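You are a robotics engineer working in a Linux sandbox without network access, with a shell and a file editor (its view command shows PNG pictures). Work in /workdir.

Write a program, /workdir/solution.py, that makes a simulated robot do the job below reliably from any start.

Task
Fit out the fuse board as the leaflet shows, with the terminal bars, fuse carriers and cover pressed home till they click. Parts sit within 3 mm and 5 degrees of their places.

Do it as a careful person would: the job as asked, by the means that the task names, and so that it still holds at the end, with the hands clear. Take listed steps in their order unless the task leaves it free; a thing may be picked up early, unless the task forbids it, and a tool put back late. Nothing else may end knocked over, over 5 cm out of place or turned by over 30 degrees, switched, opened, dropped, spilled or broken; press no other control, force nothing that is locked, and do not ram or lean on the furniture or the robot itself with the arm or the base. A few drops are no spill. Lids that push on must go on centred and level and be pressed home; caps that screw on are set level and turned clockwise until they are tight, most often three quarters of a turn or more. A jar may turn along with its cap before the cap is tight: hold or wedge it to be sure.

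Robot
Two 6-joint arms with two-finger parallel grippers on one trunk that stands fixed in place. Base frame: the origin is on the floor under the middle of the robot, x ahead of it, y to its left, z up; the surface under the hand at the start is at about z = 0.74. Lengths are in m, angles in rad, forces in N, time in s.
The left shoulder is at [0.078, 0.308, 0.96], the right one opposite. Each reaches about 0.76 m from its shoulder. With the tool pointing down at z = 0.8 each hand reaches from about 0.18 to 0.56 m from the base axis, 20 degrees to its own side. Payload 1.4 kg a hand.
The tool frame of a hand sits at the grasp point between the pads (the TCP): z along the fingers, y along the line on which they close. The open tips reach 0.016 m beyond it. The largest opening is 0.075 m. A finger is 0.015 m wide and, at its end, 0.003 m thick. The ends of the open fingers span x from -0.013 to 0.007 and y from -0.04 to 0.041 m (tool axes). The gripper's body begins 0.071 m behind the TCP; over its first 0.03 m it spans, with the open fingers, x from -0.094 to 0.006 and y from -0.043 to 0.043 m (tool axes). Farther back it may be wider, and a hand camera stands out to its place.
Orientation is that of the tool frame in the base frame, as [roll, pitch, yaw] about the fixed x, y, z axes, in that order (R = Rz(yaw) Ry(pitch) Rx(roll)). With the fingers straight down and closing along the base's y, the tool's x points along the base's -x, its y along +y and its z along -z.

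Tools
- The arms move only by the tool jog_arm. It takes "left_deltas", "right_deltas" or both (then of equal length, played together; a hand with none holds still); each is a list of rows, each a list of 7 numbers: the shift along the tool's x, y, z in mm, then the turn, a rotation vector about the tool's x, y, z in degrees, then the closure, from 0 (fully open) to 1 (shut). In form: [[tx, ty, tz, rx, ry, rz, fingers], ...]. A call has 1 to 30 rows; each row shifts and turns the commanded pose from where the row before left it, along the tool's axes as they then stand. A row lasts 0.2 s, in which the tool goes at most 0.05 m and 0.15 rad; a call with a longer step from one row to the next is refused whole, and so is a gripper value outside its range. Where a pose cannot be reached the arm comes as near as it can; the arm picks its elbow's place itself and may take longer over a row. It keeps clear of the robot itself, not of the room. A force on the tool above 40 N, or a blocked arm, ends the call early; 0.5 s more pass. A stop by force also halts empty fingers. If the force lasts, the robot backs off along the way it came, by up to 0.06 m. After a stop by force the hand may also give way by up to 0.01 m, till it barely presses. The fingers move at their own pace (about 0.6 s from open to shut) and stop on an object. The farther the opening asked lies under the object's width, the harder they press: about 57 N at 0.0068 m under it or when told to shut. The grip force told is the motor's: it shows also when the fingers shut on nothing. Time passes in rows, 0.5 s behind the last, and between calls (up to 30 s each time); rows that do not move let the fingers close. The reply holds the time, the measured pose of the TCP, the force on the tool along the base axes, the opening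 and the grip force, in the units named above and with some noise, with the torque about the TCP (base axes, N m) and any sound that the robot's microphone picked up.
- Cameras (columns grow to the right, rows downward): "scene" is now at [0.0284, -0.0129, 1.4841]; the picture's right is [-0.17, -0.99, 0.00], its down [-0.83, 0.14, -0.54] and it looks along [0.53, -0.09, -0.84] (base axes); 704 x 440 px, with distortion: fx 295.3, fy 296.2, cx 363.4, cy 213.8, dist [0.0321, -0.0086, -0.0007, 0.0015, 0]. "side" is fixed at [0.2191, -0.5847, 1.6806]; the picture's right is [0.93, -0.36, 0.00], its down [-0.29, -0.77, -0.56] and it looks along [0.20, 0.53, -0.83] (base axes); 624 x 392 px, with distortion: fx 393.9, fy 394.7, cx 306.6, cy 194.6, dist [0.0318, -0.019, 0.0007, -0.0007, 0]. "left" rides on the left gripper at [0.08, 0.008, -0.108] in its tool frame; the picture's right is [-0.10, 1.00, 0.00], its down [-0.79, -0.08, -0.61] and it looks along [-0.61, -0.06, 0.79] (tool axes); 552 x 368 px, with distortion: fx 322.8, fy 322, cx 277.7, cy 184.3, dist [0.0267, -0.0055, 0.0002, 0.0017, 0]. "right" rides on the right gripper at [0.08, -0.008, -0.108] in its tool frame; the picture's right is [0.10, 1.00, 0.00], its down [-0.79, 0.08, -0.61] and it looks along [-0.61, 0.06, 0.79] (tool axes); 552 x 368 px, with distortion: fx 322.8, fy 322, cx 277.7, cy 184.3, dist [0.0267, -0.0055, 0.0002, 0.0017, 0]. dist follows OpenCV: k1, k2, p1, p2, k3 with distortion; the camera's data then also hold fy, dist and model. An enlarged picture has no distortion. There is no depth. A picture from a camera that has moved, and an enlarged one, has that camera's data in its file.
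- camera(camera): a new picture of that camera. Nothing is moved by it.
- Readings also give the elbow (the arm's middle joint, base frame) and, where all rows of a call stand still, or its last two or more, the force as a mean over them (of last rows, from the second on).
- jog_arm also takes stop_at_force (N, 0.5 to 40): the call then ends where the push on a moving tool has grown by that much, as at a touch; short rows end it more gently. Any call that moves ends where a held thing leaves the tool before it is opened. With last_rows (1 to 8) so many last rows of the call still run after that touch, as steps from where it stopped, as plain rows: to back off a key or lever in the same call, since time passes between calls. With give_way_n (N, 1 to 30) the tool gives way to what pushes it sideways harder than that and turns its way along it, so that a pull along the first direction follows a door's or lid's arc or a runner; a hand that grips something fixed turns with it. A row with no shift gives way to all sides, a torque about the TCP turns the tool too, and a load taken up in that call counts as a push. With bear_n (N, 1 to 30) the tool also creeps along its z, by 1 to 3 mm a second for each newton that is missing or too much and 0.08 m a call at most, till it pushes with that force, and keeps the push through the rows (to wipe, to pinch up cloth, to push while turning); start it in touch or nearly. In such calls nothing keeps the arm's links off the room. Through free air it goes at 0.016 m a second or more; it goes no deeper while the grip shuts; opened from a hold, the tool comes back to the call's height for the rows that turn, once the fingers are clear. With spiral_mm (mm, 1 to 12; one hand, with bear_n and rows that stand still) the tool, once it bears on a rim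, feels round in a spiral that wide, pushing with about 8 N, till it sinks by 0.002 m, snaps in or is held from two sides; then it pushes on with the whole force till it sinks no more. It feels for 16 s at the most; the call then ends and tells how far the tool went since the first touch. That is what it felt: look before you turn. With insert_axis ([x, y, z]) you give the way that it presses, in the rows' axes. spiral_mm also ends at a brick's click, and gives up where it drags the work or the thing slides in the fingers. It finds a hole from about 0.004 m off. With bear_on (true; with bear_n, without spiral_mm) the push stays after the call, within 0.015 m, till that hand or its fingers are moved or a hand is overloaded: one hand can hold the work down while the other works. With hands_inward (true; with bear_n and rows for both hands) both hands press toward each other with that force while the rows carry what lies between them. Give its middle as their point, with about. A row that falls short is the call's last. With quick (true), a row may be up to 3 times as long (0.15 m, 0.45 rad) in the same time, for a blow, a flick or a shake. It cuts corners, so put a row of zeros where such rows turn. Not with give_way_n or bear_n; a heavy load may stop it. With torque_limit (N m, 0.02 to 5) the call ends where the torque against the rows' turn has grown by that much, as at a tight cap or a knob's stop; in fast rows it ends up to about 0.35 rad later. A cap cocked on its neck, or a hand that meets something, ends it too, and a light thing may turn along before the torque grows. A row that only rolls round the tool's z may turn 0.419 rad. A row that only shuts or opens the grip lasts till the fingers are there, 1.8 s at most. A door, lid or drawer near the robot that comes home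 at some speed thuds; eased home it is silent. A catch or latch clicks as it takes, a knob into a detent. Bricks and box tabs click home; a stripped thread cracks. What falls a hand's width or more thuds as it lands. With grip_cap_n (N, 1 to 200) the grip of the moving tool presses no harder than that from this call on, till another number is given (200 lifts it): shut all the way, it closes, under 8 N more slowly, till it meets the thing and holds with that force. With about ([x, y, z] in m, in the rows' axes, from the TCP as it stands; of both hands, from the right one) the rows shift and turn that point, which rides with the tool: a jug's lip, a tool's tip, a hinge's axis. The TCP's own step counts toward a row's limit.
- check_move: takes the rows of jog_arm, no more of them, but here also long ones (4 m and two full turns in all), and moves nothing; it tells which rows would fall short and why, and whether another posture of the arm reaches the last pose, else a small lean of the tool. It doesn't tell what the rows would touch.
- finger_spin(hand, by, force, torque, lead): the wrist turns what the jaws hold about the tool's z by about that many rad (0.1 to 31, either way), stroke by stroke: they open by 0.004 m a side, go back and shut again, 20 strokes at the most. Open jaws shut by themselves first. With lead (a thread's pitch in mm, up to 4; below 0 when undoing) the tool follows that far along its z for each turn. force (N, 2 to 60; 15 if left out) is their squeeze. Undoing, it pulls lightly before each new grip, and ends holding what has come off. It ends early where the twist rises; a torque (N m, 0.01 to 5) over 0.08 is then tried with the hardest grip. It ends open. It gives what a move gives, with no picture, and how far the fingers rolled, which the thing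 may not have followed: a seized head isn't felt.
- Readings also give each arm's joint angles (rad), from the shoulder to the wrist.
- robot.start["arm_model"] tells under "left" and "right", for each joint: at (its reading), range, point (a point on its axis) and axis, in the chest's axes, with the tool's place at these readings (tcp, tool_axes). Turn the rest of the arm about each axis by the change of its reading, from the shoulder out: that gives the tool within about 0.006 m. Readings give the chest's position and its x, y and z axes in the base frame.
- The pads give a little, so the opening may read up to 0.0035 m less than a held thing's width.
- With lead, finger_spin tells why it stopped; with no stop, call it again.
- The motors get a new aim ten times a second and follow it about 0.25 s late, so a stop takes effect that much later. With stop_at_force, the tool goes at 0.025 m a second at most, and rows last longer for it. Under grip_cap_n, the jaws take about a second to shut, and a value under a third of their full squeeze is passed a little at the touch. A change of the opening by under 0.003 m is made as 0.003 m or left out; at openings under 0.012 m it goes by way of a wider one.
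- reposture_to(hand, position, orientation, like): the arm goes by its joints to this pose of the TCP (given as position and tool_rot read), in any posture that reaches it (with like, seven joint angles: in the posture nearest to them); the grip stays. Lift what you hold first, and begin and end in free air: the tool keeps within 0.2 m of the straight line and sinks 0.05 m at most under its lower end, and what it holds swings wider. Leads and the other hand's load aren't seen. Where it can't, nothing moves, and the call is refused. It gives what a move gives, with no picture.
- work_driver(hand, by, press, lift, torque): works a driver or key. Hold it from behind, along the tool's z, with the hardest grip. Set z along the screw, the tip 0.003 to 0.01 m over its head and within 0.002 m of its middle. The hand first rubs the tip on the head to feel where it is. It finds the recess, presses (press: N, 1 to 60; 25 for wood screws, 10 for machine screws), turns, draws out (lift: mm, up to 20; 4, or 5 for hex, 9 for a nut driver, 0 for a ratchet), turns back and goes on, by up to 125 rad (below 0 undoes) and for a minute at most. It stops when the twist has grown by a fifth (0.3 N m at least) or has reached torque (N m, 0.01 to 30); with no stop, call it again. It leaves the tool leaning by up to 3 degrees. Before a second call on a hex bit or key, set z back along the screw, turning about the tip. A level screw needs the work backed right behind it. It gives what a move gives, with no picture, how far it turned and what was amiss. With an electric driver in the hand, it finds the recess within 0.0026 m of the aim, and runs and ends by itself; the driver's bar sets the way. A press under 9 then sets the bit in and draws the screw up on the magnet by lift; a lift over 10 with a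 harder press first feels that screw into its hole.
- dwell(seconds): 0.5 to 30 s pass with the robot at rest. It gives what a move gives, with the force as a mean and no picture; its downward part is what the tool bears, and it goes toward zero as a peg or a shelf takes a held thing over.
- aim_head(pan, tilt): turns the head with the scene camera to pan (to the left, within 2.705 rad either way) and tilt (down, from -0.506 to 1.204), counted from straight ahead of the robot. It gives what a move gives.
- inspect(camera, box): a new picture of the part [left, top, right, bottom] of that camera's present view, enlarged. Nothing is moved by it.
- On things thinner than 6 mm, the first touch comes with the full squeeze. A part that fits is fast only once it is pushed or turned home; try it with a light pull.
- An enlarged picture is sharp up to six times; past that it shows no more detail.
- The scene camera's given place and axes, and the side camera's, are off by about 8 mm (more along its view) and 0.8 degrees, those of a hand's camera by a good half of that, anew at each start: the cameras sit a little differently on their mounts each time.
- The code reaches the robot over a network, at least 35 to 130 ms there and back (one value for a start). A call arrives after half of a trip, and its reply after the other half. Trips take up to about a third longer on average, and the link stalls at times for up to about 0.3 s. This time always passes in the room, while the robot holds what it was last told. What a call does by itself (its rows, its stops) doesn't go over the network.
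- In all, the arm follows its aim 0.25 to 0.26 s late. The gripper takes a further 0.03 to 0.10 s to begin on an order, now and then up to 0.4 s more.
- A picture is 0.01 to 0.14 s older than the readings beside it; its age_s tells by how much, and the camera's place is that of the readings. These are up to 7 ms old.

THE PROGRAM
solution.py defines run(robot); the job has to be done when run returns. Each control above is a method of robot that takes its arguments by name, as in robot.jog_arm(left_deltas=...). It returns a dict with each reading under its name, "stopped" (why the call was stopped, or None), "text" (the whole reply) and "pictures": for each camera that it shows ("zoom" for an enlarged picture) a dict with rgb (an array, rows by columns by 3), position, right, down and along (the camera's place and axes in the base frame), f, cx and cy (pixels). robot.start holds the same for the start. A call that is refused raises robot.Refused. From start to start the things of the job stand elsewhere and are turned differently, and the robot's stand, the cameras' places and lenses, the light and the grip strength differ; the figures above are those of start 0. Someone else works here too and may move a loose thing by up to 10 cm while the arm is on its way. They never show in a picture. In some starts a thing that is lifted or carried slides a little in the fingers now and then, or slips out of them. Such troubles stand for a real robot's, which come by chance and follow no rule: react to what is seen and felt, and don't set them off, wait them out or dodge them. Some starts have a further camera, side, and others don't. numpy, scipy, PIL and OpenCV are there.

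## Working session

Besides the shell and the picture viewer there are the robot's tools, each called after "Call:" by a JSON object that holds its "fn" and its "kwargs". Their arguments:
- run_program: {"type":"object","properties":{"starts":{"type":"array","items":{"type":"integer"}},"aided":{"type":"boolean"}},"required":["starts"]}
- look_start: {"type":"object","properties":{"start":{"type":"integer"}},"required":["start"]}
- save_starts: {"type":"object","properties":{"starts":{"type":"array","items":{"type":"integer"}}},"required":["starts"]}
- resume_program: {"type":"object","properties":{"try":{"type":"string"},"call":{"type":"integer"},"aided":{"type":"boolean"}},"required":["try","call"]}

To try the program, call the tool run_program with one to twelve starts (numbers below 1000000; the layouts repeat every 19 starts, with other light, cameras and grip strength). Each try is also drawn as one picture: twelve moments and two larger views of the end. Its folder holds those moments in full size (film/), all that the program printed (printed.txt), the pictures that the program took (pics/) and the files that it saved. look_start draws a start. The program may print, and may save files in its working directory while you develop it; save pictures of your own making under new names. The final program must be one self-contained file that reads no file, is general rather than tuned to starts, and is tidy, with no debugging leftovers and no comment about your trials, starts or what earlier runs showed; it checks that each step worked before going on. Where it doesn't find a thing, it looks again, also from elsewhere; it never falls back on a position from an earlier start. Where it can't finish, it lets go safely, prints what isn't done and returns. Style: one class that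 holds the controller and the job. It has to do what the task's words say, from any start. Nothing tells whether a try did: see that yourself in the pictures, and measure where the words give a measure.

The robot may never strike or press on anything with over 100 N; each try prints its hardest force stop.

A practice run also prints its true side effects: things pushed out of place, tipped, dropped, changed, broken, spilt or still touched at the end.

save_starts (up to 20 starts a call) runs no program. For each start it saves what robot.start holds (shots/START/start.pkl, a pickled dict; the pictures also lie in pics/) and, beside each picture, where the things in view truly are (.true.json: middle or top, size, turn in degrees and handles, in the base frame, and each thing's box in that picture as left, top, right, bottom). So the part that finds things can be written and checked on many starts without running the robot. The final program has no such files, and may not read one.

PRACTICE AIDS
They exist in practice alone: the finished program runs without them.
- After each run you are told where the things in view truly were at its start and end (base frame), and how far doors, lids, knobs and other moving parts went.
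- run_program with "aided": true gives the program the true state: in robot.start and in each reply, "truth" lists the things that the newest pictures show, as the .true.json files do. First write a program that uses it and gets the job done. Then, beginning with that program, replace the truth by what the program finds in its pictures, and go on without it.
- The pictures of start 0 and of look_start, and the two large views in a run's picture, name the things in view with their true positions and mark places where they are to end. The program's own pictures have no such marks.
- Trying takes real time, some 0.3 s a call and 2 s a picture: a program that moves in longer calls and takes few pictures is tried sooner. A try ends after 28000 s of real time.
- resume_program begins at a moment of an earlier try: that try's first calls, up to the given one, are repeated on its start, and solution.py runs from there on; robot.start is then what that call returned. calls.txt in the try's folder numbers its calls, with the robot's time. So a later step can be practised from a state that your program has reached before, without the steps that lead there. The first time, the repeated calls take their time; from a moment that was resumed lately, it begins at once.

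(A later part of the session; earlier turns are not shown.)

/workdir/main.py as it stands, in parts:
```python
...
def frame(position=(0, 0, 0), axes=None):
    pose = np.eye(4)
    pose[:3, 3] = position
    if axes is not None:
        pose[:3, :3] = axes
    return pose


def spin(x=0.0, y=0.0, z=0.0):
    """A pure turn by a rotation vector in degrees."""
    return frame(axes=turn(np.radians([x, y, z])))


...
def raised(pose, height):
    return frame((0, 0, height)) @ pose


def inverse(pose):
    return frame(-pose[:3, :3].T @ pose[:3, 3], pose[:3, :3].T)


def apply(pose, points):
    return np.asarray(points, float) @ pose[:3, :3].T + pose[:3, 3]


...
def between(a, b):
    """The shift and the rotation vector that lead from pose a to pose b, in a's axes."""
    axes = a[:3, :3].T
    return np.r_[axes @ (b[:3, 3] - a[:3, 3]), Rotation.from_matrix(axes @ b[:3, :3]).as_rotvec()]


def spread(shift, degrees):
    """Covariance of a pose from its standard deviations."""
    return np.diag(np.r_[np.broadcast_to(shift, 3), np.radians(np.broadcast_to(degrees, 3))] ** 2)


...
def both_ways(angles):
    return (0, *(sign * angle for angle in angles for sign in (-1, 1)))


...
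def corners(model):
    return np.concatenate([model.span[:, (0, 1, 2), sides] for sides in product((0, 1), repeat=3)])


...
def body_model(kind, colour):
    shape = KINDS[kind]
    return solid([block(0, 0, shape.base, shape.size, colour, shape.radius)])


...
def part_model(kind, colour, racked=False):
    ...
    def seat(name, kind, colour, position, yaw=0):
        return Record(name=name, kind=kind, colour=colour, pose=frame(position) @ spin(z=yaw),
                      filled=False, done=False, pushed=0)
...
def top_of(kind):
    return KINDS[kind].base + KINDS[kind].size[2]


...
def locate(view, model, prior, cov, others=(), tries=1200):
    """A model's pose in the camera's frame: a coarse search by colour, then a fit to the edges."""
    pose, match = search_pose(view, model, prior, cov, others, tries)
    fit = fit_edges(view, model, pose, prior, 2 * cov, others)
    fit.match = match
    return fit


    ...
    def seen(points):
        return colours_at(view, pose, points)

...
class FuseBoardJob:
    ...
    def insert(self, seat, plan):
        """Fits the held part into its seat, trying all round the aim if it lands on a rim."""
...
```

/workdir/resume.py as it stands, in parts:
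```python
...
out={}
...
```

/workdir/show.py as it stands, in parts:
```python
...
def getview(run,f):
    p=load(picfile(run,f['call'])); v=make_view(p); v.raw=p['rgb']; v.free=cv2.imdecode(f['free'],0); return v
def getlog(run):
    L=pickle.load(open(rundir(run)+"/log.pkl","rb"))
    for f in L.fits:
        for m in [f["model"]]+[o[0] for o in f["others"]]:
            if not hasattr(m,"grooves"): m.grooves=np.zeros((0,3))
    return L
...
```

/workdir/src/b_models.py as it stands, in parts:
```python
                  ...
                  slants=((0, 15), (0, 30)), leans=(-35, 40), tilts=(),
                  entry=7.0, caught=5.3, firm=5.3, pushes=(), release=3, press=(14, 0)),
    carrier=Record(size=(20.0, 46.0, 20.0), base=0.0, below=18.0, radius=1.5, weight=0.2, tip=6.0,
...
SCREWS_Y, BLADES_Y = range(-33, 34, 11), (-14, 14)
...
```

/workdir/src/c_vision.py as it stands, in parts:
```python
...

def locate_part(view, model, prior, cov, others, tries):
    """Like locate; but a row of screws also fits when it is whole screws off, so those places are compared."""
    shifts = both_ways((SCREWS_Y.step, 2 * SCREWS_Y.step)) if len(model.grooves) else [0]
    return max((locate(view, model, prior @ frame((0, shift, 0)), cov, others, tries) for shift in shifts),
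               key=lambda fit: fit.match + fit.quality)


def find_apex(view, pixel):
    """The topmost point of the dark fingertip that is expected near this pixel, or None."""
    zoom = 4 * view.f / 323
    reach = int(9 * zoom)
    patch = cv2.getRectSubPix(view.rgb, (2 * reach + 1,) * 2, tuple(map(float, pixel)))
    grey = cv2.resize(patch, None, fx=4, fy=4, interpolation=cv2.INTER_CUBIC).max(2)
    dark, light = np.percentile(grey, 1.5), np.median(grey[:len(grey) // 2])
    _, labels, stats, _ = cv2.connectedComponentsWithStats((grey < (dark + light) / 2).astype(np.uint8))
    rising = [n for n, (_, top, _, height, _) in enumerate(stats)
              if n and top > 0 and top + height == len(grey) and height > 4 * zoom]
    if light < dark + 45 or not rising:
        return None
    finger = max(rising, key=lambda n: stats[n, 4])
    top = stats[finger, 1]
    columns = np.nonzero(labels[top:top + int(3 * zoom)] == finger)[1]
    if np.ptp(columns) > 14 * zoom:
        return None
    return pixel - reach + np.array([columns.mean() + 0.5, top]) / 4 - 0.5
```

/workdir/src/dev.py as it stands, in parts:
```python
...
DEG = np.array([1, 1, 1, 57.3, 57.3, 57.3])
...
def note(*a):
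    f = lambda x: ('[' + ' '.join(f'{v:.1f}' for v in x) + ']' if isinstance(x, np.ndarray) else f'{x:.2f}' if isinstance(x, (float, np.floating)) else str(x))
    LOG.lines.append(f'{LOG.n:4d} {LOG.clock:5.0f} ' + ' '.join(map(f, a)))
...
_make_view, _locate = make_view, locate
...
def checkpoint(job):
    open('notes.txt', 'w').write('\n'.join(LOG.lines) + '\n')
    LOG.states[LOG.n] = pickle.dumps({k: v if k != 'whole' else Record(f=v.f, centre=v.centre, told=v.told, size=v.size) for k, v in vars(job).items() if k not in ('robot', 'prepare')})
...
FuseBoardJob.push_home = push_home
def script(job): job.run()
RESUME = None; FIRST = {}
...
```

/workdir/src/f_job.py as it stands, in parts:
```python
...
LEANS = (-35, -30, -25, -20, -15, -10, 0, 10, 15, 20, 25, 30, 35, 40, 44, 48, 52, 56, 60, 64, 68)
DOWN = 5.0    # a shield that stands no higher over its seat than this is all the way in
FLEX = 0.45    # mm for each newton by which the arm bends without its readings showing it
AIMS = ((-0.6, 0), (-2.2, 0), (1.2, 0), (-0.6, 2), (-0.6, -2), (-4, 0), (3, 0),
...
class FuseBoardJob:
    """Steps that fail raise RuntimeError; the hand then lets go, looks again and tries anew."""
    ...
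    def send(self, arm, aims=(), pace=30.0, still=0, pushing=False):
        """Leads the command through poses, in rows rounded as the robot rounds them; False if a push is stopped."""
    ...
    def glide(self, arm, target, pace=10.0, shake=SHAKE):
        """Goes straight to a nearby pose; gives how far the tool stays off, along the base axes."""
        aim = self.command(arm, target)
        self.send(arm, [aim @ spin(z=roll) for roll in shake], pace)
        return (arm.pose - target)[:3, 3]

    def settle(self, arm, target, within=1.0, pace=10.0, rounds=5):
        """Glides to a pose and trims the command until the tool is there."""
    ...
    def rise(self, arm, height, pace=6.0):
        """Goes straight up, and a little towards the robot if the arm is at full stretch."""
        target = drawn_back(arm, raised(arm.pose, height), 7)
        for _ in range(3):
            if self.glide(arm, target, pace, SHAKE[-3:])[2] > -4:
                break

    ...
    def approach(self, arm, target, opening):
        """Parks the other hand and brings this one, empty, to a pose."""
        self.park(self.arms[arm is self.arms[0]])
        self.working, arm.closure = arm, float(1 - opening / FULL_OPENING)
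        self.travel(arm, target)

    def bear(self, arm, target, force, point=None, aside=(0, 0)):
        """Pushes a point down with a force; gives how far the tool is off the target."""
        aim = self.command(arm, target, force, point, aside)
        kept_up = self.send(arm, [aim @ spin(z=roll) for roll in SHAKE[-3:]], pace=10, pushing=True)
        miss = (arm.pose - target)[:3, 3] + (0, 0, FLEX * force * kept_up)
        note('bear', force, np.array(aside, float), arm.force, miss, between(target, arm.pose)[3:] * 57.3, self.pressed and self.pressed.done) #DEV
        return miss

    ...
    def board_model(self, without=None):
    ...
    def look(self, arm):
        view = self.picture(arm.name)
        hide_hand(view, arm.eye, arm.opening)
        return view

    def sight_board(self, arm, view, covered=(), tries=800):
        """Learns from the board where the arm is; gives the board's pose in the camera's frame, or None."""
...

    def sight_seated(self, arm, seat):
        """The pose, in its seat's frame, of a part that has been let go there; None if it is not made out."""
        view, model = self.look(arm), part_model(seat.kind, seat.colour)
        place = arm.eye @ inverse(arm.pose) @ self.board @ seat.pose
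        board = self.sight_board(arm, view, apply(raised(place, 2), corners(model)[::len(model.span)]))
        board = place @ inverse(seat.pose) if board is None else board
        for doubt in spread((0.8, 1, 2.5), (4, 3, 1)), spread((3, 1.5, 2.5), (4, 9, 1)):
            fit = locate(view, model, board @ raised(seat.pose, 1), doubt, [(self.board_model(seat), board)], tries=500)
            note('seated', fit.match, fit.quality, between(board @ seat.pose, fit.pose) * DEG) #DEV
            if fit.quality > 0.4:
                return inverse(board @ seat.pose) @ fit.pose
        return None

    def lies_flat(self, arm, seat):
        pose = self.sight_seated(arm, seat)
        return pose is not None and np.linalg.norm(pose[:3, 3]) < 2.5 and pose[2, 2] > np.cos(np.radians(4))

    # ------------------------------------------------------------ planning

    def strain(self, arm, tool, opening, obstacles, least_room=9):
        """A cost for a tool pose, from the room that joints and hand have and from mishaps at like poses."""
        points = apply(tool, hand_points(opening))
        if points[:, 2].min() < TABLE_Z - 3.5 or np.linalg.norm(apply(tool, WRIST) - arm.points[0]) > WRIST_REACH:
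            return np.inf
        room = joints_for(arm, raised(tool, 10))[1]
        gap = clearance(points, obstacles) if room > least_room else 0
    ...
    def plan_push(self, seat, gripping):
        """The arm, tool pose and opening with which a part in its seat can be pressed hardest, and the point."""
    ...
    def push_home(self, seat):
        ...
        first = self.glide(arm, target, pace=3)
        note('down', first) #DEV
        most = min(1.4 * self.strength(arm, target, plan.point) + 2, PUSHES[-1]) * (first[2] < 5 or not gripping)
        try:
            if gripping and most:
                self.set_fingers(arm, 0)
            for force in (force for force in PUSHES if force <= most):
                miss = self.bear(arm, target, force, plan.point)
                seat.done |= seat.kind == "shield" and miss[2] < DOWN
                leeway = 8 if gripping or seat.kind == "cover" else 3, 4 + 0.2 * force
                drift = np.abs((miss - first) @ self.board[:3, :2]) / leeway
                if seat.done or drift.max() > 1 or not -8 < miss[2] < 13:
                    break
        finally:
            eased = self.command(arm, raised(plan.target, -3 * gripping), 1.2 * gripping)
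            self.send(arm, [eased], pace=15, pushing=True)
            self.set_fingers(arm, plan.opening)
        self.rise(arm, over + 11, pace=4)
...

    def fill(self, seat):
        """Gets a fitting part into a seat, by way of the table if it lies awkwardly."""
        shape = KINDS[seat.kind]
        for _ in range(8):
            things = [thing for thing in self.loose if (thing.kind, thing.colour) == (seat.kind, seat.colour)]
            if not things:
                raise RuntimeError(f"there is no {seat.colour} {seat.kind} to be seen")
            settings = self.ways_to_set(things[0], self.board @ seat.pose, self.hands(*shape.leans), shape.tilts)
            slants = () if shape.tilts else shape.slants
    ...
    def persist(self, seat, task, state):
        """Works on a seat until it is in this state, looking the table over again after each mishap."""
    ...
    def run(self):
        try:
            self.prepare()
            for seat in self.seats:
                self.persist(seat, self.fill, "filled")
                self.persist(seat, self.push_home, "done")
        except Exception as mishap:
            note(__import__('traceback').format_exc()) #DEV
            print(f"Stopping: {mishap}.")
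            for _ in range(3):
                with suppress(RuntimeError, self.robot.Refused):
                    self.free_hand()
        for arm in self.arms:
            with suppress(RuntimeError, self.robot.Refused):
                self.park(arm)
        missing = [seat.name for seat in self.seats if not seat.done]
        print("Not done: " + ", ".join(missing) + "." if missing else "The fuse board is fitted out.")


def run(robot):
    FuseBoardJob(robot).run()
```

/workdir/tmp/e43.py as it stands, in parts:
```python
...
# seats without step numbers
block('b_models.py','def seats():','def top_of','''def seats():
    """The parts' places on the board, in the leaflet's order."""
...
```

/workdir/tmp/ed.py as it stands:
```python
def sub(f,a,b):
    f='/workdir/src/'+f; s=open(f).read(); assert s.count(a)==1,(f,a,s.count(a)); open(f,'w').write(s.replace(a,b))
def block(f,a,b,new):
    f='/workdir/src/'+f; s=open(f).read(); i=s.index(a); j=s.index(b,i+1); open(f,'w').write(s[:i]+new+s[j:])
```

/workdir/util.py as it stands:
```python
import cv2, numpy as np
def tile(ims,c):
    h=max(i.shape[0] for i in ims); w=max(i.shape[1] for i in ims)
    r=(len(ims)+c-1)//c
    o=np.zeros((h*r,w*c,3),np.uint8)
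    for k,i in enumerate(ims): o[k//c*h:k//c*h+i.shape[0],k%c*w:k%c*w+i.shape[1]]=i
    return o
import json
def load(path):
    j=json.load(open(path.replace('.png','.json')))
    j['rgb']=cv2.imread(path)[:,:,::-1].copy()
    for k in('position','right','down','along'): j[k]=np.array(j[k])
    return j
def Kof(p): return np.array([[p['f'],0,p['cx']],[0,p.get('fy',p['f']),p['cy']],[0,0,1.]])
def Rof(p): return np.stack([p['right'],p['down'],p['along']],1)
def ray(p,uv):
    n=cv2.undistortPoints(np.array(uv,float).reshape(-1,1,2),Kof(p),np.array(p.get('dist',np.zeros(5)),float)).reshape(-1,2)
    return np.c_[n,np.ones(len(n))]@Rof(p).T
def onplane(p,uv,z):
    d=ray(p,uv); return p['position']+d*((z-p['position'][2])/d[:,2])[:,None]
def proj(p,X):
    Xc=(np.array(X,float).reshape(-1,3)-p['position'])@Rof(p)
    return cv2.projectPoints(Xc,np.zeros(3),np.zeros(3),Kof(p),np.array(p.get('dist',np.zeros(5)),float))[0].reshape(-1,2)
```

```bash
cd /workdir; cat > tmp/sh_stat.py <<'E'
import glob,re,sys
import numpy as np
rows=[]
for r in sorted(glob.glob('runs/0[3-5][0-9]_*')):
    try: L=open(r+'/notes.txt').read().split('\n')
    except: continue
    if int(r[5:8])<33: continue
    cur=None;last=None;off=None;pre=[]
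    for l in L:
        if ' == ' in l:
            cur=l if 'shield of way' in l else None
            if cur and 'push' in l: print('PUSH',r,l[:100])
        if cur and ' off ' in l: off=l
        if cur and ' bear ' in l:
            v=re.findall(r'\[([^\]]*)\]',l)
            last=[float(x) for x in v[2].split()] if len(v)>3 else None
            if last and last[2]>4.0: print('   HIGH',r,cur[11:60],last, off[11:] if off else '')
        if cur and ' seated ' in l:
            m=l.split(); v=[float(x) for x in re.findall(r'\[([^\]]*)\]',l)[0].split()]
            rows.append((r,cur,last,float(m[3]),float(m[4]),v))
A=np.array([[*(x[2] or [0,0,0]),x[3],x[4],*x[5]] for x in rows])
np.set_printoptions(precision=2,suppress=True,linewidth=150)
print(len(A)); print(np.percentile(A,[0,1,5,50,95,99,100],axis=0))
for x,a in zip(rows,A):
    if a[4]<0.85 or abs(a[8:10]).max()>2 or a[7]>1: print(x[0],x[1][:60],a)
E
python3 tmp/sh_stat.py
```

```text
   HIGH runs/033_start85 == red shield of way 2 left 15 0 0 36.00 18.76 ti [-1.2, 0.6, 6.9] off [-1.4 0.6 14.2]
   HIGH runs/033_start85 == red shield of way 2 left 15 0 0 36.00 18.76 ti [-1.9, -0.9, 7.0] off [-1.8 -1.1 12.1]
   HIGH runs/033_start85 == red shield of way 2 left 15 0 0 36.00 18.76 ti [-0.2, 0.4, 7.7] off [-0.5 -1.1 13.9]
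   HIGH runs/033_start85 == red shield of way 2 left 15 0 0 36.00 18.76 ti [1.7, -0.6, 8.2] off [0.7 0.1 14.1]
   HIGH runs/033_start87 == red shield of way 2 left 15 0 0 36.00 18.76 ti [-1.7, 0.3, 7.1] off [-0.8 -0.5 12.4]
   HIGH runs/033_start89 == red shield of way 2 left 10 0 0 36.00 18.01 ti [1.8, -0.2, 7.2] off [0.1 0.6 13.2]
   HIGH runs/033_start89 == red shield of way 2 left 10 0 0 36.00 18.01 ti [2.3, -0.6, 5.5] off [2.1 0.2 15.3]
   HIGH runs/033_start89 == blue shield of way 4 left 20 0 0 36.00 21.26 t [-0.4, 0.4, 6.0] off [0.7 1.3 14.6]
   HIGH runs/033_start89 == blue shield of way 4 left 20 0 0 36.00 21.26 t [0.1, -0.8, 5.6] off [-1.2 0.1 10.6]
   HIGH runs/033_start89 == red shield of way 5 left 20 0 0 36.00 23.71 ti [-0.7, 0.1, 5.7] off [-1.2 -0.0 11.5]
   HIGH runs/033_start89 == red shield of way 5 left 20 0 0 36.00 23.71 ti [-1.2, -0.4, 5.7] off [-0.6 0.4 11.0]
   HIGH runs/042_start95 == red shield of way 2 left 15 0 0 36.00 18.76 ti [1.0, -1.1, 7.8] off [-0.1 1.1 13.3]
   HIGH runs/042_start95 == red shield of way 2 left 15 0 0 36.00 18.76 ti [1.0, 0.1, 6.1] off [0.8 1.2 14.2]
   HIGH runs/042_start95 == red shield of way 2 left 15 0 0 36.00 18.76 ti [0.9, -0.9, 7.1] off [-0.0 1.1 11.1]
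   HIGH runs/042_start95 == blue shield of way 4 left 20 0 0 36.00 21.26 t [-0.2, -0.5, 6.3] off [-1.1 -0.3 11.1]
   HIGH runs/042_start95 == blue shield of way 4 left 20 0 0 36.00 21.26 t [0.5, -0.1, 5.7] off [0.2 0.6 10.6]
   HIGH runs/042_start95 == blue shield of way 8 left 40 0 0 36.00 31.26 t [1.4, -0.2, 4.6] off [0.3 1.2 12.8]
   HIGH runs/042_start98 == red shield of way 2 left 20 0 0 36.00 21.26 ti [-0.4, -0.1, 7.0] off [0.5 0.4 15.5]
   HIGH runs/042_start98 == red shield of way 2 left 20 0 0 36.00 21.26 ti [-0.2, 0.1, 7.4] off [0.5 -0.6 13.8]
   HIGH runs/042_start98 == red shield of way 2 left 20 0 0 36.00 21.26 ti [1.5, -1.2, 8.5] off [0.6 1.4 13.3]
   HIGH runs/042_start98 == red shield of way 5 left 30 0 0 36.00 26.26 ti [1.2, 0.3, 5.7] off [-0.4 0.5 14.0]
   HIGH runs/042_start98 == red shield of way 5 left 30 0 0 36.00 26.26 ti [1.2, 0.0, 7.1] off [0.2 -0.2 14.2]
   HIGH runs/042_start98 == red shield of way 5 left 30 0 0 36.00 26.26 ti [1.0, -1.1, 6.5] off [-0.9 -1.3 14.2]
   HIGH runs/043_start97 == red shield of way 2 left 15 0 0 36.00 18.76 ti [1.5, 0.2, 4.1] off [-0.7 1.0 10.3]
   HIGH runs/043_start97 == blue shield of way 8 left 40 0 0 36.00 31.26 t [1.0, 0.8, 5.8] off [0.3 2.0 13.7]
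   HIGH runs/043_start97 == blue shield of way 8 left 40 0 0 36.00 31.26 t [0.6, 0.1, 5.7] off [0.0 0.9 12.3]
   HIGH runs/044_start100 == blue shield of way 4 left 15 0 0 36.00 18.76 t [-0.7, 0.5, 5.4] off [0.1 1.3 10.4]
   HIGH runs/044_start100 == blue shield of way 4 left 15 0 0 36.00 18.76 t [-0.0, -0.8, 5.6] off [0.8 -0.4 12.8]
   HIGH runs/044_start102 == green shield of way 1 left 10 0 0 36.00 12.50  [0.4, 0.0, 5.6] off [-0.0 -1.1 11.7]
   HIGH runs/044_start102 == green shield of way 1 left 10 0 0 36.00 12.50  [-0.9, -0.1, 6.7] off [-0.6 0.1 12.1]
   HIGH runs/044_start102 == red shield of way 5 left 20 0 0 36.00 22.05 ti [0.5, -0.4, 4.7] off [-0.0 1.1 11.1]
   HIGH runs/044_start103 == red shield of way 2 left 15 0 0 36.00 19.58 ti [-1.2, 0.8, 7.0] off [-1.5 0.5 13.6]
   HIGH runs/044_start103 == red shield of way 2 left 15 0 0 36.00 19.58 ti [-1.4, -0.2, 7.2] off [-1.4 -0.5 13.0]
   HIGH runs/044_start106 == red shield of way 2 left 15 0 0 36.00 18.76 ti [-1.1, 0.0, 6.9] off [0.7 -0.1 13.0]
   HIGH runs/044_start106 == white shield of way 7 left 35 0 0 36.00 28.76  [2.7, -1.2, 7.6] off [-1.0 -1.1 13.1]
   HIGH runs/044_start106 == white shield of way 7 left 35 0 0 36.00 28.76  [2.8, -2.2, 8.0] off [1.4 1.9 13.7]
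   HIGH runs/044_start106 == white shield of way 7 left 35 0 0 36.00 28.76  [2.1, -0.9, 6.9] off [0.9 1.1 11.5]
   HIGH runs/044_start99 == blue shield of way 4 left 25 0 0 36.00 23.76 t [-0.3, -0.8, 6.7] off [0.1 -1.1 14.3]
   HIGH runs/044_start99 == blue shield of way 4 left 25 0 0 36.00 23.76 t [-0.2, -0.3, 6.6] off [-0.9 0.5 12.3]
   HIGH runs/048_start108 == red shield of way 2 left 15 0 0 36.00 18.76 ti [0.3, -2.8, 6.7] off [0.3 1.7 10.4]
   HIGH runs/048_start108 == red shield of way 2 left 15 0 0 36.00 18.76 ti [1.3, -0.6, 6.8] off [0.9 0.2 15.4]
   HIGH runs/048_start108 == red shield of way 2 left 15 0 0 36.00 18.76 ti [1.2, -1.6, 7.2] off [0.6 1.4 11.3]
   HIGH runs/048_start108 == blue shield of way 8 left 40 0 0 36.00 31.26 t [0.4, -1.3, 5.1] off [-0.5 0.7 12.9]
   HIGH runs/048_start110 == green shield of way 1 left 15 0 0 36.00 15.00  [-1.1, 0.2, 7.6] off [-1.5 0.1 11.8]
   HIGH runs/048_start110 == green shield of way 1 left 15 0 0 36.00 15.00  [0.2, 0.9, 7.4] off [-0.9 -1.1 14.3]
   HIGH runs/048_start110 == blue shield of way 4 left 25 0 0 36.00 23.76 t [-0.3, -0.5, 5.9] off [-0.2 -1.7 13.1]
   HIGH runs/048_start110 == blue shield of way 4 left 25 0 0 36.00 23.76 t [0.6, -0.6, 7.1] off [-0.3 0.0 12.0]
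   HIGH runs/048_start112 == blue shield of way 8 left 40 0 0 36.00 31.26 t [1.6, -3.2, 5.9] off [-0.6 -1.2 13.5]
   HIGH runs/048_start112 == blue shield of way 8 left 40 0 0 36.00 31.26 t [0.5, -1.4, 6.1] off [0.8 0.3 13.7]
   HIGH runs/048_start112 == blue shield of way 8 left 40 0 0 36.00 31.26 t [0.8, -2.3, 5.8] off [-1.5 -1.1 13.0]
   HIGH runs/048_start113 == red shield of way 2 left 15 0 0 36.00 18.76 ti [1.0, -1.6, 7.8] off [-0.1 1.2 11.8]
   HIGH runs/048_start113 == red shield of way 2 left 15 0 0 36.00 18.76 ti [0.9, 0.1, 6.7] off [0.8 0.6 13.2]
   HIGH runs/048_start113 == red shield of way 2 left 15 0 0 36.00 18.76 ti [1.0, 0.2, 6.5] off [0.6 1.0 11.1]
   HIGH runs/048_start113 == red shield of way 2 left 15 0 0 36.00 18.76 ti [0.6, 0.6, 6.1] off [0.9 1.8 12.7]
   HIGH runs/048_start113 == red shield of way 2 left 15 0 0 36.00 18.76 ti [0.8, -0.4, 7.0] off [-0.5 0.2 12.3]
   HIGH runs/048_start113 == red shield of way 2 left 15 0 0 36.00 18.76 ti [1.3, -0.7, 6.7] off [1.1 1.5 12.9]
   HIGH runs/048_start113 == red shield of way 2 left 15 0 0 36.00 18.76 ti [1.3, -0.3, 5.4] off [0.1 -1.4 14.7]
   HIGH runs/048_start113 == red shield of way 2 left 15 0 0 36.00 18.76 ti [1.2, 0.0, 7.1] off [-0.3 -1.0 14.8]
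   HIGH runs/048_start113 == red shield of way 2 left 15 0 0 36.00 18.76 ti [-0.1, 0.5, 7.0] off [-0.1 -0.0 14.3]
   HIGH runs/048_start113 == blue shield of way 4 left 20 0 0 36.00 21.26 t [-0.1, 0.6, 5.7] off [-0.5 0.7 12.9]
   HIGH runs/048_start113 == blue shield of way 4 left 20 0 0 36.00 21.26 t [0.7, -1.1, 6.5] off [0.8 0.1 15.8]
   HIGH runs/048_start113 == red shield of way 5 left 25 0 0 36.00 23.76 ti [-0.6, -0.5, 6.4] off [-0.3 -0.7 15.8]
   HIGH runs/048_start113 == red shield of way 5 left 25 0 0 36.00 23.76 ti [1.2, 0.2, 6.4] off [-1.5 0.3 10.4]
   HIGH runs/048_start118 == blue shield of way 4 left 25 0 0 36.00 23.76 t [-0.8, -1.6, 7.0] off [-1.0 -1.4 14.9]
   HIGH runs/048_start118 == blue shield of way 4 left 25 0 0 36.00 23.76 t [0.9, 0.2, 6.3] off [-0.1 0.9 13.1]
   HIGH runs/048_start118 == blue shield of way 4 left 25 0 0 36.00 23.76 t [0.5, -0.3, 5.7] off [-0.4 -0.4 13.4]
   HIGH runs/048_start124 == blue shield of way 8 left 40 0 15 34.00 47.76  [0.9, -0.1, 5.6] off [-0.1 0.4 15.0]
   HIGH runs/048_start124 == blue shield of way 8 left 40 0 15 34.00 47.76  [0.8, -3.7, 7.7] off [-0.0 0.4 13.5]
   HIGH runs/048_start124 == blue shield of way 8 left 40 0 15 34.00 47.76  [-0.5, -0.3, 6.3] off [0.3 -0.1 12.6]
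   HIGH runs/051_start110 == red shield of way 2 left 20 0 0 36.00 21.26 ti [-0.1, 0.4, 7.0] off [0.5 0.1 15.6]
   HIGH runs/051_start110 == red shield of way 2 left 20 0 0 36.00 21.26 ti [1.8, -1.7, 8.2] off [0.5 1.0 11.3]
   HIGH runs/051_start123 == red shield of way 2 left 15 0 0 36.00 18.76 ti [1.7, -1.0, 7.3] off [-0.1 0.8 12.6]
   HIGH runs/051_start123 == yellow shield of way 6 left 30 0 0 36.00 26.26 [1.9, -3.0, 7.3] off [-0.7 -0.8 14.1]
   HIGH runs/051_start123 == yellow shield of way 6 left 30 0 0 36.00 26.26 [2.7, -0.8, 5.6] off [1.1 1.2 9.7]
   HIGH runs/051_start18 == blue shield of way 8 left 35 0 0 36.00 30.89 t [1.1, 0.4, 4.9] off [-0.1 0.3 13.1]
   HIGH runs/053_start132 == red shield of way 2 left 15 0 0 36.00 18.76 ti [-1.4, 0.2, 7.7] off [-0.3 0.5 13.0]
   HIGH runs/053_start138 == blue shield of way 8 left 35 0 0 36.00 28.76 t [0.1, -1.0, 4.8] off [-0.2 0.5 13.7]
PUSH runs/053_start138  402   846 == push blue shield of way 8 left False 0 [-5.9 -44.7 -14.2] 16.19
   HIGH runs/053_start139 == white shield of way 3 left 15 0 0 36.00 18.78  [-0.6, 0.1, 6.9] off [-0.3 0.7 10.5]
   HIGH runs/053_start139 == red shield of way 5 left 25 0 0 36.00 23.76 ti [1.0, -0.0, 4.9] off [-1.4 -1.0 14.1]
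   HIGH runs/053_start140 == green shield of way 1 left 10 0 0 36.00 12.50  [1.2, -0.6, 7.8] off [-0.5 1.0 12.2]
   HIGH runs/053_start140 == red shield of way 2 left 10 0 0 36.00 18.49 ti [0.7, -1.1, 7.4] off [-0.3 0.2 11.0]
   HIGH runs/053_start140 == red shield of way 2 left 10 0 0 36.00 18.49 ti [0.3, -0.1, 6.4] off [0.1 1.5 12.2]
   HIGH runs/053_start141 == red shield of way 5 left 30 0 0 36.00 26.26 ti [1.3, -0.2, 5.3] off [0.3 0.4 12.2]
   HIGH runs/053_start141 == red shield of way 5 left 30 0 0 36.00 26.26 ti [1.3, 0.5, 6.8] off [0.4 0.5 13.4]
   HIGH runs/053_start142 == blue shield of way 8 left 40 0 0 36.00 31.26 t [2.0, -1.8, 7.0] off [-0.4 -0.9 14.6]
   HIGH runs/053_start142 == blue shield of way 8 left 40 0 0 36.00 31.26 t [2.2, -0.9, 5.7] off [0.6 0.4 13.8]
   HIGH runs/053_start142 == blue shield of way 8 left 40 0 0 36.00 31.26 t [0.9, -2.5, 6.3] off [-0.9 -1.4 14.7]
327
[[-1.2  -1.7  -1.1   0.67  0.58 -0.6  -0.6  -1.1  -7.2  -0.6  -0.8 ]
 [-0.6  -1.47 -0.9   0.75  0.79 -0.6  -0.37 -1.   -0.8  -0.4  -0.5 ]
 [-0.1  -0.77 -0.4   0.8   0.84 -0.4  -0.2  -0.9  -0.67 -0.2  -0.4 ]
 [ 0.8   0.4   0.7   0.9   1.    0.1   0.3  -0.5   0.1   0.1   0.  ]
 [ 1.77  1.2   3.1   0.94  1.    0.4   1.    0.07  1.1   0.47  0.2 ]
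 [ 2.1   1.47  4.8   0.95  1.    0.4   1.2   0.47  1.87  0.6   0.37]
 [ 2.5   1.7   5.1   0.95  1.    0.5   1.2   1.8   2.2   0.8   0.4 ]]
runs/033_start86  334   636 == blue shield of way 8 left 35 0 0 36.00 47.08 t [ 0.7   0.6   0.7   0.87  0.73 -0.2   0.1  -0.4   0.1  -0.   -0.4 ]
runs/033_start88  248   489 == red shield of way 2 left 30 0 0 36.00 26.38 ti [ 0.9   0.6   0.3   0.9   0.81  0.4   0.4  -0.6   0.3   0.1  -0.  ]
runs/042_start96  411   785 == blue shield of way 8 left 35 0 0 36.00 28.76 t [ 0.7  -0.1   0.2   0.83  0.83  0.1   0.7  -0.6   0.2  -0.   -0.  ]
runs/043_start97  526  1057 == blue shield of way 8 left 40 0 0 36.00 31.26 t [ 1.    0.7   0.9   0.81  0.82 -0.6   0.2   0.8   1.9   0.1   0.3 ]
runs/044_start100  360   739 == blue shield of way 8 left 35 0 0 36.00 28.76 t [ 0.2  -0.1  -1.1   0.87  0.82 -0.2   0.5  -0.4   0.1   0.1   0.2 ]
runs/048_start108  345   649 == blue shield of way 8 left 40 0 0 36.00 31.26 t [ 0.4  -1.3   5.1   0.81  0.89 -0.5   1.1   0.4   2.2   0.    0.  ]
runs/048_start112  332   705 == red shield of way 5 left 40 0 0 36.00 32.31 ti [ 0.1  -0.3   0.7   0.79  0.8   0.4   0.5  -0.7   0.1   0.1  -0.  ]
runs/048_start115  282   560 == red shield of way 5 left 35 0 -15 40.00 39.26  [ 0.1   0.4   0.5   0.89  0.84 -0.    0.4  -0.6   0.1   0.5  -0.1 ]
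runs/048_start115  357   687 == blue shield of way 8 left 35 0 0 36.00 28.76 t [ 0.9   1.1   0.2   0.86  0.83  0.3   0.1  -0.4   0.    0.1  -0.2 ]
runs/051_start123  395   796 == blue shield of way 8 left 40 0 0 36.00 31.26 t [ 0.6  -0.6   0.2   0.82  0.81 -0.1   0.8  -0.7   0.1  -0.2  -0.3 ]
runs/053_start131  339   671 == blue shield of way 8 left 40 0 0 36.00 31.26 t [-0.1  -0.8  -0.2   0.86  0.95 -0.6   1.    0.3   2.1   0.1   0.1 ]
runs/053_start133  343   654 == blue shield of way 8 left 40 0 0 36.00 31.26 t [ 1.    0.5  -0.3   0.8   0.78 -0.1   0.5  -0.6   0.2   0.   -0.3 ]
runs/053_start134  355   727 == blue shield of way 8 left 35 0 0 36.00 28.76 t [ 0.6  -0.4  -0.5   0.85  0.84 -0.2   0.6  -0.7   0.2   0.1  -0.4 ]
runs/053_start137  360   703 == blue shield of way 8 left 40 0 0 30.00 43.97 t [ 0.7   0.7   0.9   0.84  0.8   0.    0.5  -0.5   0.2   0.4  -0.1 ]
runs/053_start138  377   802 == blue shield of way 8 left 35 0 0 36.00 28.76 t [ 0.1  -1.    4.8   0.88  0.79  0.2  -0.4   1.8  -7.2   0.7  -0.1 ]
runs/053_start138  402   846 == push blue shield of way 8 left False 0 [-5.9 - [ 0.1  -1.    4.8   0.84  0.58 -0.1  -0.1   1.6   0.4  -0.6   0.1 ]
runs/053_start140  372   750 == blue shield of way 8 left 40 0 0 36.00 31.26 t [ 1.   -0.   -0.4   0.75  0.82 -0.4   0.7  -0.5   0.7   0.1  -0.1 ]
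runs/053_start141  373   735 == blue shield of way 8 left 40 0 0 36.00 34.59 t [ 1.9   0.5   1.3   0.82  0.81 -0.2   0.4  -0.6   0.2   0.   -0.1 ]
runs/053_start142  361   747 == blue shield of way 8 left 40 0 0 36.00 31.26 t [ 1.3  -1.6   0.9   0.78  0.8  -0.1   0.7  -0.6   0.2  -0.   -0.2 ]
```

View /workdir/tmp/a.png

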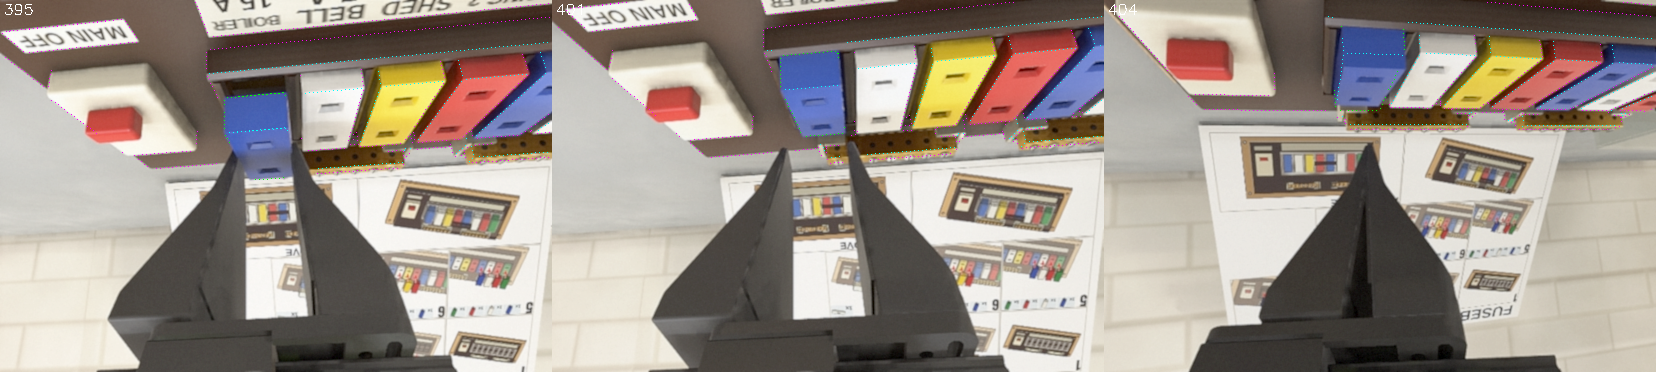

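```bash
cd /workdir; export OMP_NUM_THREADS=1 OPENBLAS_NUM_THREADS=1; cat > tmp/t_flat.py <<'E'
import sys,glob,time
sys.path.insert(0,'/workdir')
from show import *
np.set_printoptions(precision=2,suppress=True,linewidth=170)
D=spread((0.8, 1, 2.5), (4, 3, 1))
import main
for r in sys.argv[1:]:
    L=getlog(r)
    for f in L.fits:
        if f['cov'].shape==(6,6) and np.allclose(f['cov'],D) and len(f['model'].span)==1:
            v=getview(r,f); seat=f['prior']@frame((0,0,-1)); out=[]
            for s in (0,-6,6):
                fit=main._locate(v,f['model'],f['prior']@frame((0,0,0.25*abs(s)))@spin(x=s),D,f['others'],500)
                out.append((fit.match+fit.quality,s,fit.quality,between(seat,fit.pose)*DEG))
            b=max(out,key=lambda o:o[0])
            odd=abs(b[3][3:5]).max()>2.5 or b[3][2]>0.8 or b[2]<0.75
            if odd:
                print(r,f['call'],'ODD')
                for o in out: print('    ',o[1],round(o[0],2),round(o[2],2),o[3])
    print(r,'done',flush=True)
E
python3 tmp/t_flat.py 053_start138 053_start131 053_start133 053_start140 053_start142 048_start108 048_start112 > tmp/o1.txt 2>&1 &
python3 tmp/t_flat.py 053_start132 053_start134 053_start135 053_start136 053_start137 053_start139 053_start141 > tmp/o2.txt 2>&1; wait; cat tmp/o1.txt tmp/o2.txt
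```

```text
Traceback (most recent call last):
  File "/workdir/tmp/t_flat.py", line 13, in <module>
    fit=main._locate(v,f['model'],f['prior']@frame((0,0,0.25*abs(s)))@spin(x=s),D,f['others'],500)
        ^^^^^^^^^^^^
AttributeError: module 'main' has no attribute '_locate'. Did you mean: 'locate'?
Traceback (most recent call last):
  File "/workdir/tmp/t_flat.py", line 13, in <module>
    fit=main._locate(v,f['model'],f['prior']@frame((0,0,0.25*abs(s)))@spin(x=s),D,f['others'],500)
        ^^^^^^^^^^^^
AttributeError: module 'main' has no attribute '_locate'. Did you mean: 'locate'?
```

```bash
cd /workdir; export OMP_NUM_THREADS=1 OPENBLAS_NUM_THREADS=1; sed -i 's/main._locate/main.locate/' tmp/t_flat.py
python3 tmp/t_flat.py 053_start138 053_start131 053_start133 053_start140 053_start142 048_start108 048_start112 > tmp/o1.txt 2>&1 &
python3 tmp/t_flat.py 053_start132 053_start134 053_start135 053_start136 053_start137 053_start139 053_start141 > tmp/o2.txt 2>&1; wait; cat tmp/o1.txt tmp/o2.txt
```

```text
Traceback (most recent call last):
  File "/workdir/tmp/t_flat.py", line 14, in <module>
    out.append((fit.match+fit.quality,s,fit.quality,between(seat,fit.pose)*DEG))
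                                                                           ^^^
NameError: name 'DEG' is not defined
Traceback (most recent call last):
  File "/workdir/tmp/t_flat.py", line 14, in <module>
    out.append((fit.match+fit.quality,s,fit.quality,between(seat,fit.pose)*DEG))
                                                                           ^^^
NameError: name 'DEG' is not defined
```

```bash
cd /workdir; export OMP_NUM_THREADS=1 OPENBLAS_NUM_THREADS=1; sed -i 's/^import main/import main; DEG=np.array([1,1,1,57.3,57.3,57.3])/' tmp/t_flat.py
python3 tmp/t_flat.py 053_start138 053_start131 053_start133 053_start140 053_start142 048_start108 048_start112 > tmp/o1.txt 2>&1 &
python3 tmp/t_flat.py 053_start132 053_start134 053_start135 053_start136 053_start137 053_start139 053_start141 > tmp/o2.txt 2>&1; wait; cat tmp/o1.txt tmp/o2.txt
```

```text
053_start138 401 ODD
     0 1.67 0.79 [ 0.22 -0.39  1.84 -7.25  0.69 -0.09]
     -6 1.73 0.83 [ 0.24  0.21  1.65 -7.01  0.85 -0.05]
     6 1.58 0.71 [ 0.17 -0.26  3.29  3.77 -0.93 -0.19]
053_start138 404 ODD
     0 1.41 0.58 [-0.13 -0.12  1.62  0.41 -0.56  0.14]
     -6 1.51 0.7 [-0.25 -0.34  3.77 -5.08  0.3   0.09]
     6 1.27 0.46 [-0.09  0.17  0.22  4.32 -1.09  0.01]
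053_start138 done
053_start131 done
053_start133 192 ODD
     0 1.87 0.98 [-0.07  0.47 -0.96  0.23 -0.07  0.16]
     -6 1.85 0.98 [-0.1   0.29 -0.76  0.08 -0.02  0.18]
     6 1.88 1.0 [-0.2  -0.3  -0.69  3.13  0.37  0.41]
053_start133 done
053_start140 done
053_start142 204 ODD
     0 1.9 1.0 [ 0.17  0.21 -0.68  0.17  0.08  0.  ]
     -6 1.89 1.0 [ 0.14 -0.04 -0.41 -0.    0.17  0.02]
     6 1.9 1.0 [ 0.1  -0.62 -0.46  3.36  0.28  0.18]
053_start142 done
048_start108 219 ODD
     0 1.9 0.98 [ 0.27  0.66 -0.6   0.11 -0.01  0.01]
     -6 1.7 0.78 [  0.15   0.67   2.71 -11.04   1.38   0.29]
     6 1.91 1.0 [ 0.22 -0.38 -0.45  3.89  0.14  0.27]
048_start108 done
048_start112 284 ODD
     0 1.91 0.98 [ 0.35  0.64 -0.93  0.29  0.06 -0.05]
     -6 1.91 0.98 [ 0.36  0.62 -0.75 -0.41 -0.02 -0.03]
     6 1.92 1.0 [ 0.33 -0.1  -0.96  3.5   0.16 -0.08]
048_start112 331 ODD
     0 1.9 1.0 [ 0.32  1.08 -0.79  0.18  0.24 -0.04]
     -6 1.9 1.0 [ 0.33  0.88 -0.61  0.07  0.2  -0.04]
     6 1.9 1.0 [ 0.33  0.27 -0.78  2.75  0.3  -0.14]
048_start112 done
053_start132 276 ODD
     0 1.93 0.98 [ 0.08  0.25 -0.1   0.03  0.03 -0.29]
     -6 1.77 0.83 [  0.12   0.89   2.44 -10.21   0.47  -0.03]
     6 1.93 1.0 [ 0.09 -0.44 -0.17  2.98 -0.13 -0.15]
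053_start132 done
053_start134 230 ODD
     0 1.93 1.0 [ 0.17  1.14 -0.92  0.25  0.43 -0.09]
     -6 1.68 0.76 [  0.11   0.27   3.46 -12.16   1.26   0.07]
     6 1.93 1.0 [ 0.05  0.13 -0.6   3.72  0.67  0.21]
053_start134 done
053_start135 done
053_start136 done
053_start137 done
053_start139 done
053_start141 401 ODD
     0 1.63 0.81 [-0.22  0.42 -0.64  0.19  0.02 -0.11]
     -6 1.52 0.71 [-0.24 -0.03  2.81 -8.28  0.32 -0.09]
     6 1.68 0.88 [-0.37  1.15  0.43  2.72  0.23  0.13]
053_start141 done
```

```bash
cd /workdir; cp -r src tmp/src_053; cat tmp/ed.py; cat tmp/s_like.py; cat > tmp/e1.py <<'E'
from ed import *
f='../src/f_job.py'
sub(f,'''DOWN = 5.0    # a shield that stands no higher over its seat than this is all the way in
''','')
block(f,'''    def sight_seated(self, arm, seat):''','''    # ------------------------------------------------------------ planning''','''    def sight_seated(self, arm, seat):
        """The pose, in its seat's frame, of a part that has been let go there; None if it is not made out."""
        view, model = self.look(arm), part_model(seat.kind, seat.colour)
        place = arm.eye @ inverse(arm.pose) @ self.board @ seat.pose
        board = self.sight_board(arm, view, apply(raised(place, 2), corners(model)[::len(model.span)]))
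        board = place @ inverse(seat.pose) if board is None else board
        guesses = [board @ raised(seat.pose, 1 + abs(slope) / 4) @ spin(x=slope)
                   for slope in both_ways([RIM_SLOPE] * (seat.kind == "shield"))]
        for doubt in spread((0.8, 1, 2.5), (4, 3, 1)), spread((3, 1.5, 2.5), (4, 9, 1)):
            fit = best_fit(locate(view, model, guess, doubt, [(self.board_model(seat), board)], tries=500)
                           for guess in guesses)
            note('seated', fit.match, fit.quality, between(board @ seat.pose, fit.pose) * DEG) #DEV
            if fit.quality > 0.4:
                return inverse(board @ seat.pose) @ fit.pose
        return None

    def lies_flat(self, arm, seat):
        """Whether a shield is seen down in its pocket, with no corner up on a rim."""
        seat.seen = self.sight_seated(arm, seat)
        if seat.seen is None:
            return False
        highest = apply(seat.seen, corners(body_model(seat.kind, seat.colour)))[:, 2].max()
        return np.linalg.norm(seat.seen[:2, 3]) < 2.5 and highest < top_of(seat.kind) + 3

''')
E
grep -n "best_fit\|fit.match + fit.quality" src/*.py
```

```text
def sub(f,a,b):
    f='/workdir/src/'+f; s=open(f).read(); assert s.count(a)==1,(f,a,s.count(a)); open(f,'w').write(s.replace(a,b))
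def block(f,a,b,new):
    f='/workdir/src/'+f; s=open(f).read(); i=s.index(a); j=s.index(b,i+1); open(f,'w').write(s[:i]+new+s[j:])

def script(job):
    todo = [s for s in job.seats if not s.done]
    for seat in todo:
        if (seat.kind, seat.colour) == (todo[0].kind, todo[0].colour):
            job.persist(seat, job.fill, "filled"); job.persist(seat, job.push_home, "done")
    for arm in job.arms: job.park(arm)
src/c_vision.py:258:               key=lambda fit: fit.match + fit.quality)
src/f_job.py:338:            if fit.quality > 0.45 and fit.match + fit.quality > 0.95:
```

```bash
cd /workdir/tmp; cat > e1.py <<'E'
from ed import *
f='f_job.py'
sub(f,'''DOWN = 5.0    # a shield that stands no higher over its seat than this is all the way in
''','''RIM_SLOPE = 6.0    # of a shield that has one end up on its pocket's rim
''')
block(f,'''    def sight_seated(self, arm, seat):''','''    # ------------------------------------------------------------ planning''','''    def sight_seated(self, arm, seat):
        """The pose, in its seat's frame, of a part that has been let go there; None if it is not made out."""
        view, model = self.look(arm), part_model(seat.kind, seat.colour)
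        place = arm.eye @ inverse(arm.pose) @ self.board @ seat.pose
        board = self.sight_board(arm, view, apply(raised(place, 2), corners(model)[::len(model.span)]))
        board = place @ inverse(seat.pose) if board is None else board
        guesses = [board @ raised(seat.pose, 1 + abs(slope) / 4) @ spin(x=slope)
                   for slope in both_ways([RIM_SLOPE] if seat.kind == "shield" else [])]
        for doubt in spread((0.8, 1, 2.5), (4, 3, 1)), spread((3, 1.5, 2.5), (4, 9, 1)):
            fit = locate_among(view, model, guesses, doubt, [(self.board_model(seat), board)], 500)
            note('seated', fit.match, fit.quality, between(board @ seat.pose, fit.pose) * DEG) #DEV
            if fit.quality > 0.4:
                return inverse(board @ seat.pose) @ fit.pose
        return None

    def lies_flat(self, arm, seat):
        """Whether a shield is seen down in its pocket, with no corner up on a rim."""
        pose, ends = self.sight_seated(arm, seat), corners(body_model(seat.kind, seat.colour))
        return (pose is not None and np.linalg.norm(pose[:2, 3]) < 2.5
                and apply(pose, ends)[:, 2].max() < top_of(seat.kind) + 3)

''')
sub(f,'''                seat.done |= seat.kind == "shield" and miss[2] < DOWN
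''','')
sub(f,'''    def fill(self, seat):''','''    def ease_in(self, seat):
        """Slides a shield that rides on a rim down into its pocket, with the fingertips on its top."""
        plan = self.plan_push(seat, gripping=False)
        arm = plan.arm
        arm.goal = plan.target
        self.approach(arm, raised(plan.target, 28), plan.opening)
        pose = self.sight_seated(arm, seat)
        downhill = np.zeros(2) if pose is None else self.board[:2, :2] @ (20 * pose[:2, 2] - pose[:2, 3])
        note('== ease', seat.name, arm.name, downhill) #DEV
        self.settle(arm, raised(plan.target, 14))
        self.glide(arm, plan.target, pace=3)
        for force in 0, 2, 4:
            self.bear(arm, plan.target, 4, plan.point, force * downhill / max(np.linalg.norm(downhill), 1))
        self.rise(arm, 25, pace=4)
        seat.done = self.lies_flat(arm, seat)
        if not seat.done:
            raise RuntimeError(f"the {seat.name} does not lie flat")

    def fill(self, seat):''')
sub(f,'''self.persist(seat, self.push_home, "done")''','''self.persist(seat, self.ease_in if seat.kind == "shield" else self.push_home, "done")''')
block('c_vision.py','def locate_part(','def find_apex','''def locate_among(view, model, priors, cov, others, tries):
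    return max((locate(view, model, prior, cov, others, tries) for prior in priors),
               key=lambda fit: fit.match + fit.quality)


def locate_part(view, model, prior, cov, others, tries):
    """Like locate; but a row of screws also fits when it is whole screws off, so those places are compared."""
    shifts = both_ways((SCREWS_Y.step, 2 * SCREWS_Y.step)) if len(model.grooves) else [0]
    return locate_among(view, model, [prior @ frame((0, shift, 0)) for shift in shifts], cov, others, tries)


''')
sub('b_models.py','''release=3, press=(14, 0)),''','''release=3, press=(14, 0)),''')
sub('dev.py','''def script(job): job.run()''','''_ease = FuseBoardJob.ease_in
def ease_in(self, seat):
    self.send(self.moved or self.arms[0], still=1); checkpoint(self); note('checkpoint'); return _ease(self, seat)
FuseBoardJob.ease_in = ease_in
def script(job): job.run()''')
E
python3 e1.py; cd ..; sed -i 's/job.persist(seat, job.push_home, "done")/job.persist(seat, job.ease_in if seat.kind == "shield" else job.push_home, "done")/' tmp/s_like.py; python3 resume.py 053_start138 402 tmp/s_like.py
```

```text
/workdir/runs/053_start138 402
```

Call:
{"fn": "resume_program", "kwargs": {"try": "053_start138", "call": 402}}

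```text
start 138: the program ran to its end; ended at 1111 s after 115 calls; force stops 0; side effects: none; picture: runs/054_start138/film.png
truly, at the start (base frame, m): green fuse shield middle [0.36, 0.224, 0.747], turned -67.0 degrees; red fuse shield middle [0.466, 0.296, 0.747], turned -81.0 degrees; white fuse shield middle [0.478, 0.437, 0.747], turned -97.0 degrees; blue fuse shield middle [0.446, 0.242, 0.747], turned -82.0 degrees; red fuse shield middle [0.562, 0.322, 0.747], turned -85.0 degrees; yellow fuse shield middle [0.485, 0.383, 0.747], turned -82.0 degrees; white fuse shield middle [0.575, 0.416, 0.747], turned -89.0 degrees; blue fuse shield middle [0.537, 0.221, 0.747], turned -77.0 degrees; green fuse carrier middle [0.399, -0.423, 0.767], turned -88.0 degrees; red fuse carrier middle [0.392, -0.267, 0.767], turned -88.0 degrees; white fuse carrier middle [0.474, -0.316, 0.767], turned -88.0 degrees; blue fuse carrier middle [0.397, -0.371, 0.767], turned -88.0 degrees; red fuse carrier middle [0.479, -0.42, 0.767], turned -88.0 degrees; yellow fuse carrier middle [0.472, -0.264, 0.767], turned -88.0 degrees; white fuse carrier middle [0.394, -0.319, 0.767], turned -88.0 degrees; blue fuse carrier middle [0.477, -0.368, 0.767], turned -88.0 degrees
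truly, at the end (base frame, m): green fuse shield middle [0.528, 0.128, 0.788], turned -90.0 degrees; red fuse shield middle [0.528, 0.016, 0.788], turned -90.0 degrees; white fuse shield middle [0.528, 0.072, 0.788], turned -90.0 degrees; blue fuse shield middle [0.528, 0.044, 0.788], turned -90.0 degrees; red fuse shield middle [0.528, 0.1, 0.788], turned -90.0 degrees; yellow fuse shield middle [0.528, -0.012, 0.788], turned -90.0 degrees; white fuse shield middle [0.528, -0.04, 0.788], turned -90.0 degrees; blue fuse shield middle [0.528, -0.068, 0.788], turned -90.0 degrees; green fuse carrier middle [0.399, -0.423, 0.767], turned -88.0 degrees; red fuse carrier middle [0.392, -0.267, 0.767], turned -88.0 degrees; white fuse carrier middle [0.474, -0.316, 0.767], turned -88.0 degrees; blue fuse carrier middle [0.397, -0.371, 0.767], turned -88.0 degrees; red fuse carrier middle [0.479, -0.42, 0.767], turned -88.0 degrees; yellow fuse carrier middle [0.472, -0.264, 0.767], turned -88.0 degrees; white fuse carrier middle [0.394, -0.319, 0.767], turned -88.0 degrees; blue fuse carrier middle [0.477, -0.368, 0.767], turned -88.0 degrees
blue shield of way 8: the blue shield of way 8 does not lie flat
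blue shield of way 8: the blue shield of way 8 does not lie flat
blue shield of way 8: the blue shield of way 8 does not lie flat
blue shield of way 8: the blue shield of way 8 does not lie flat
blue shield of way 8: the blue shield of way 8 does not lie flat
```

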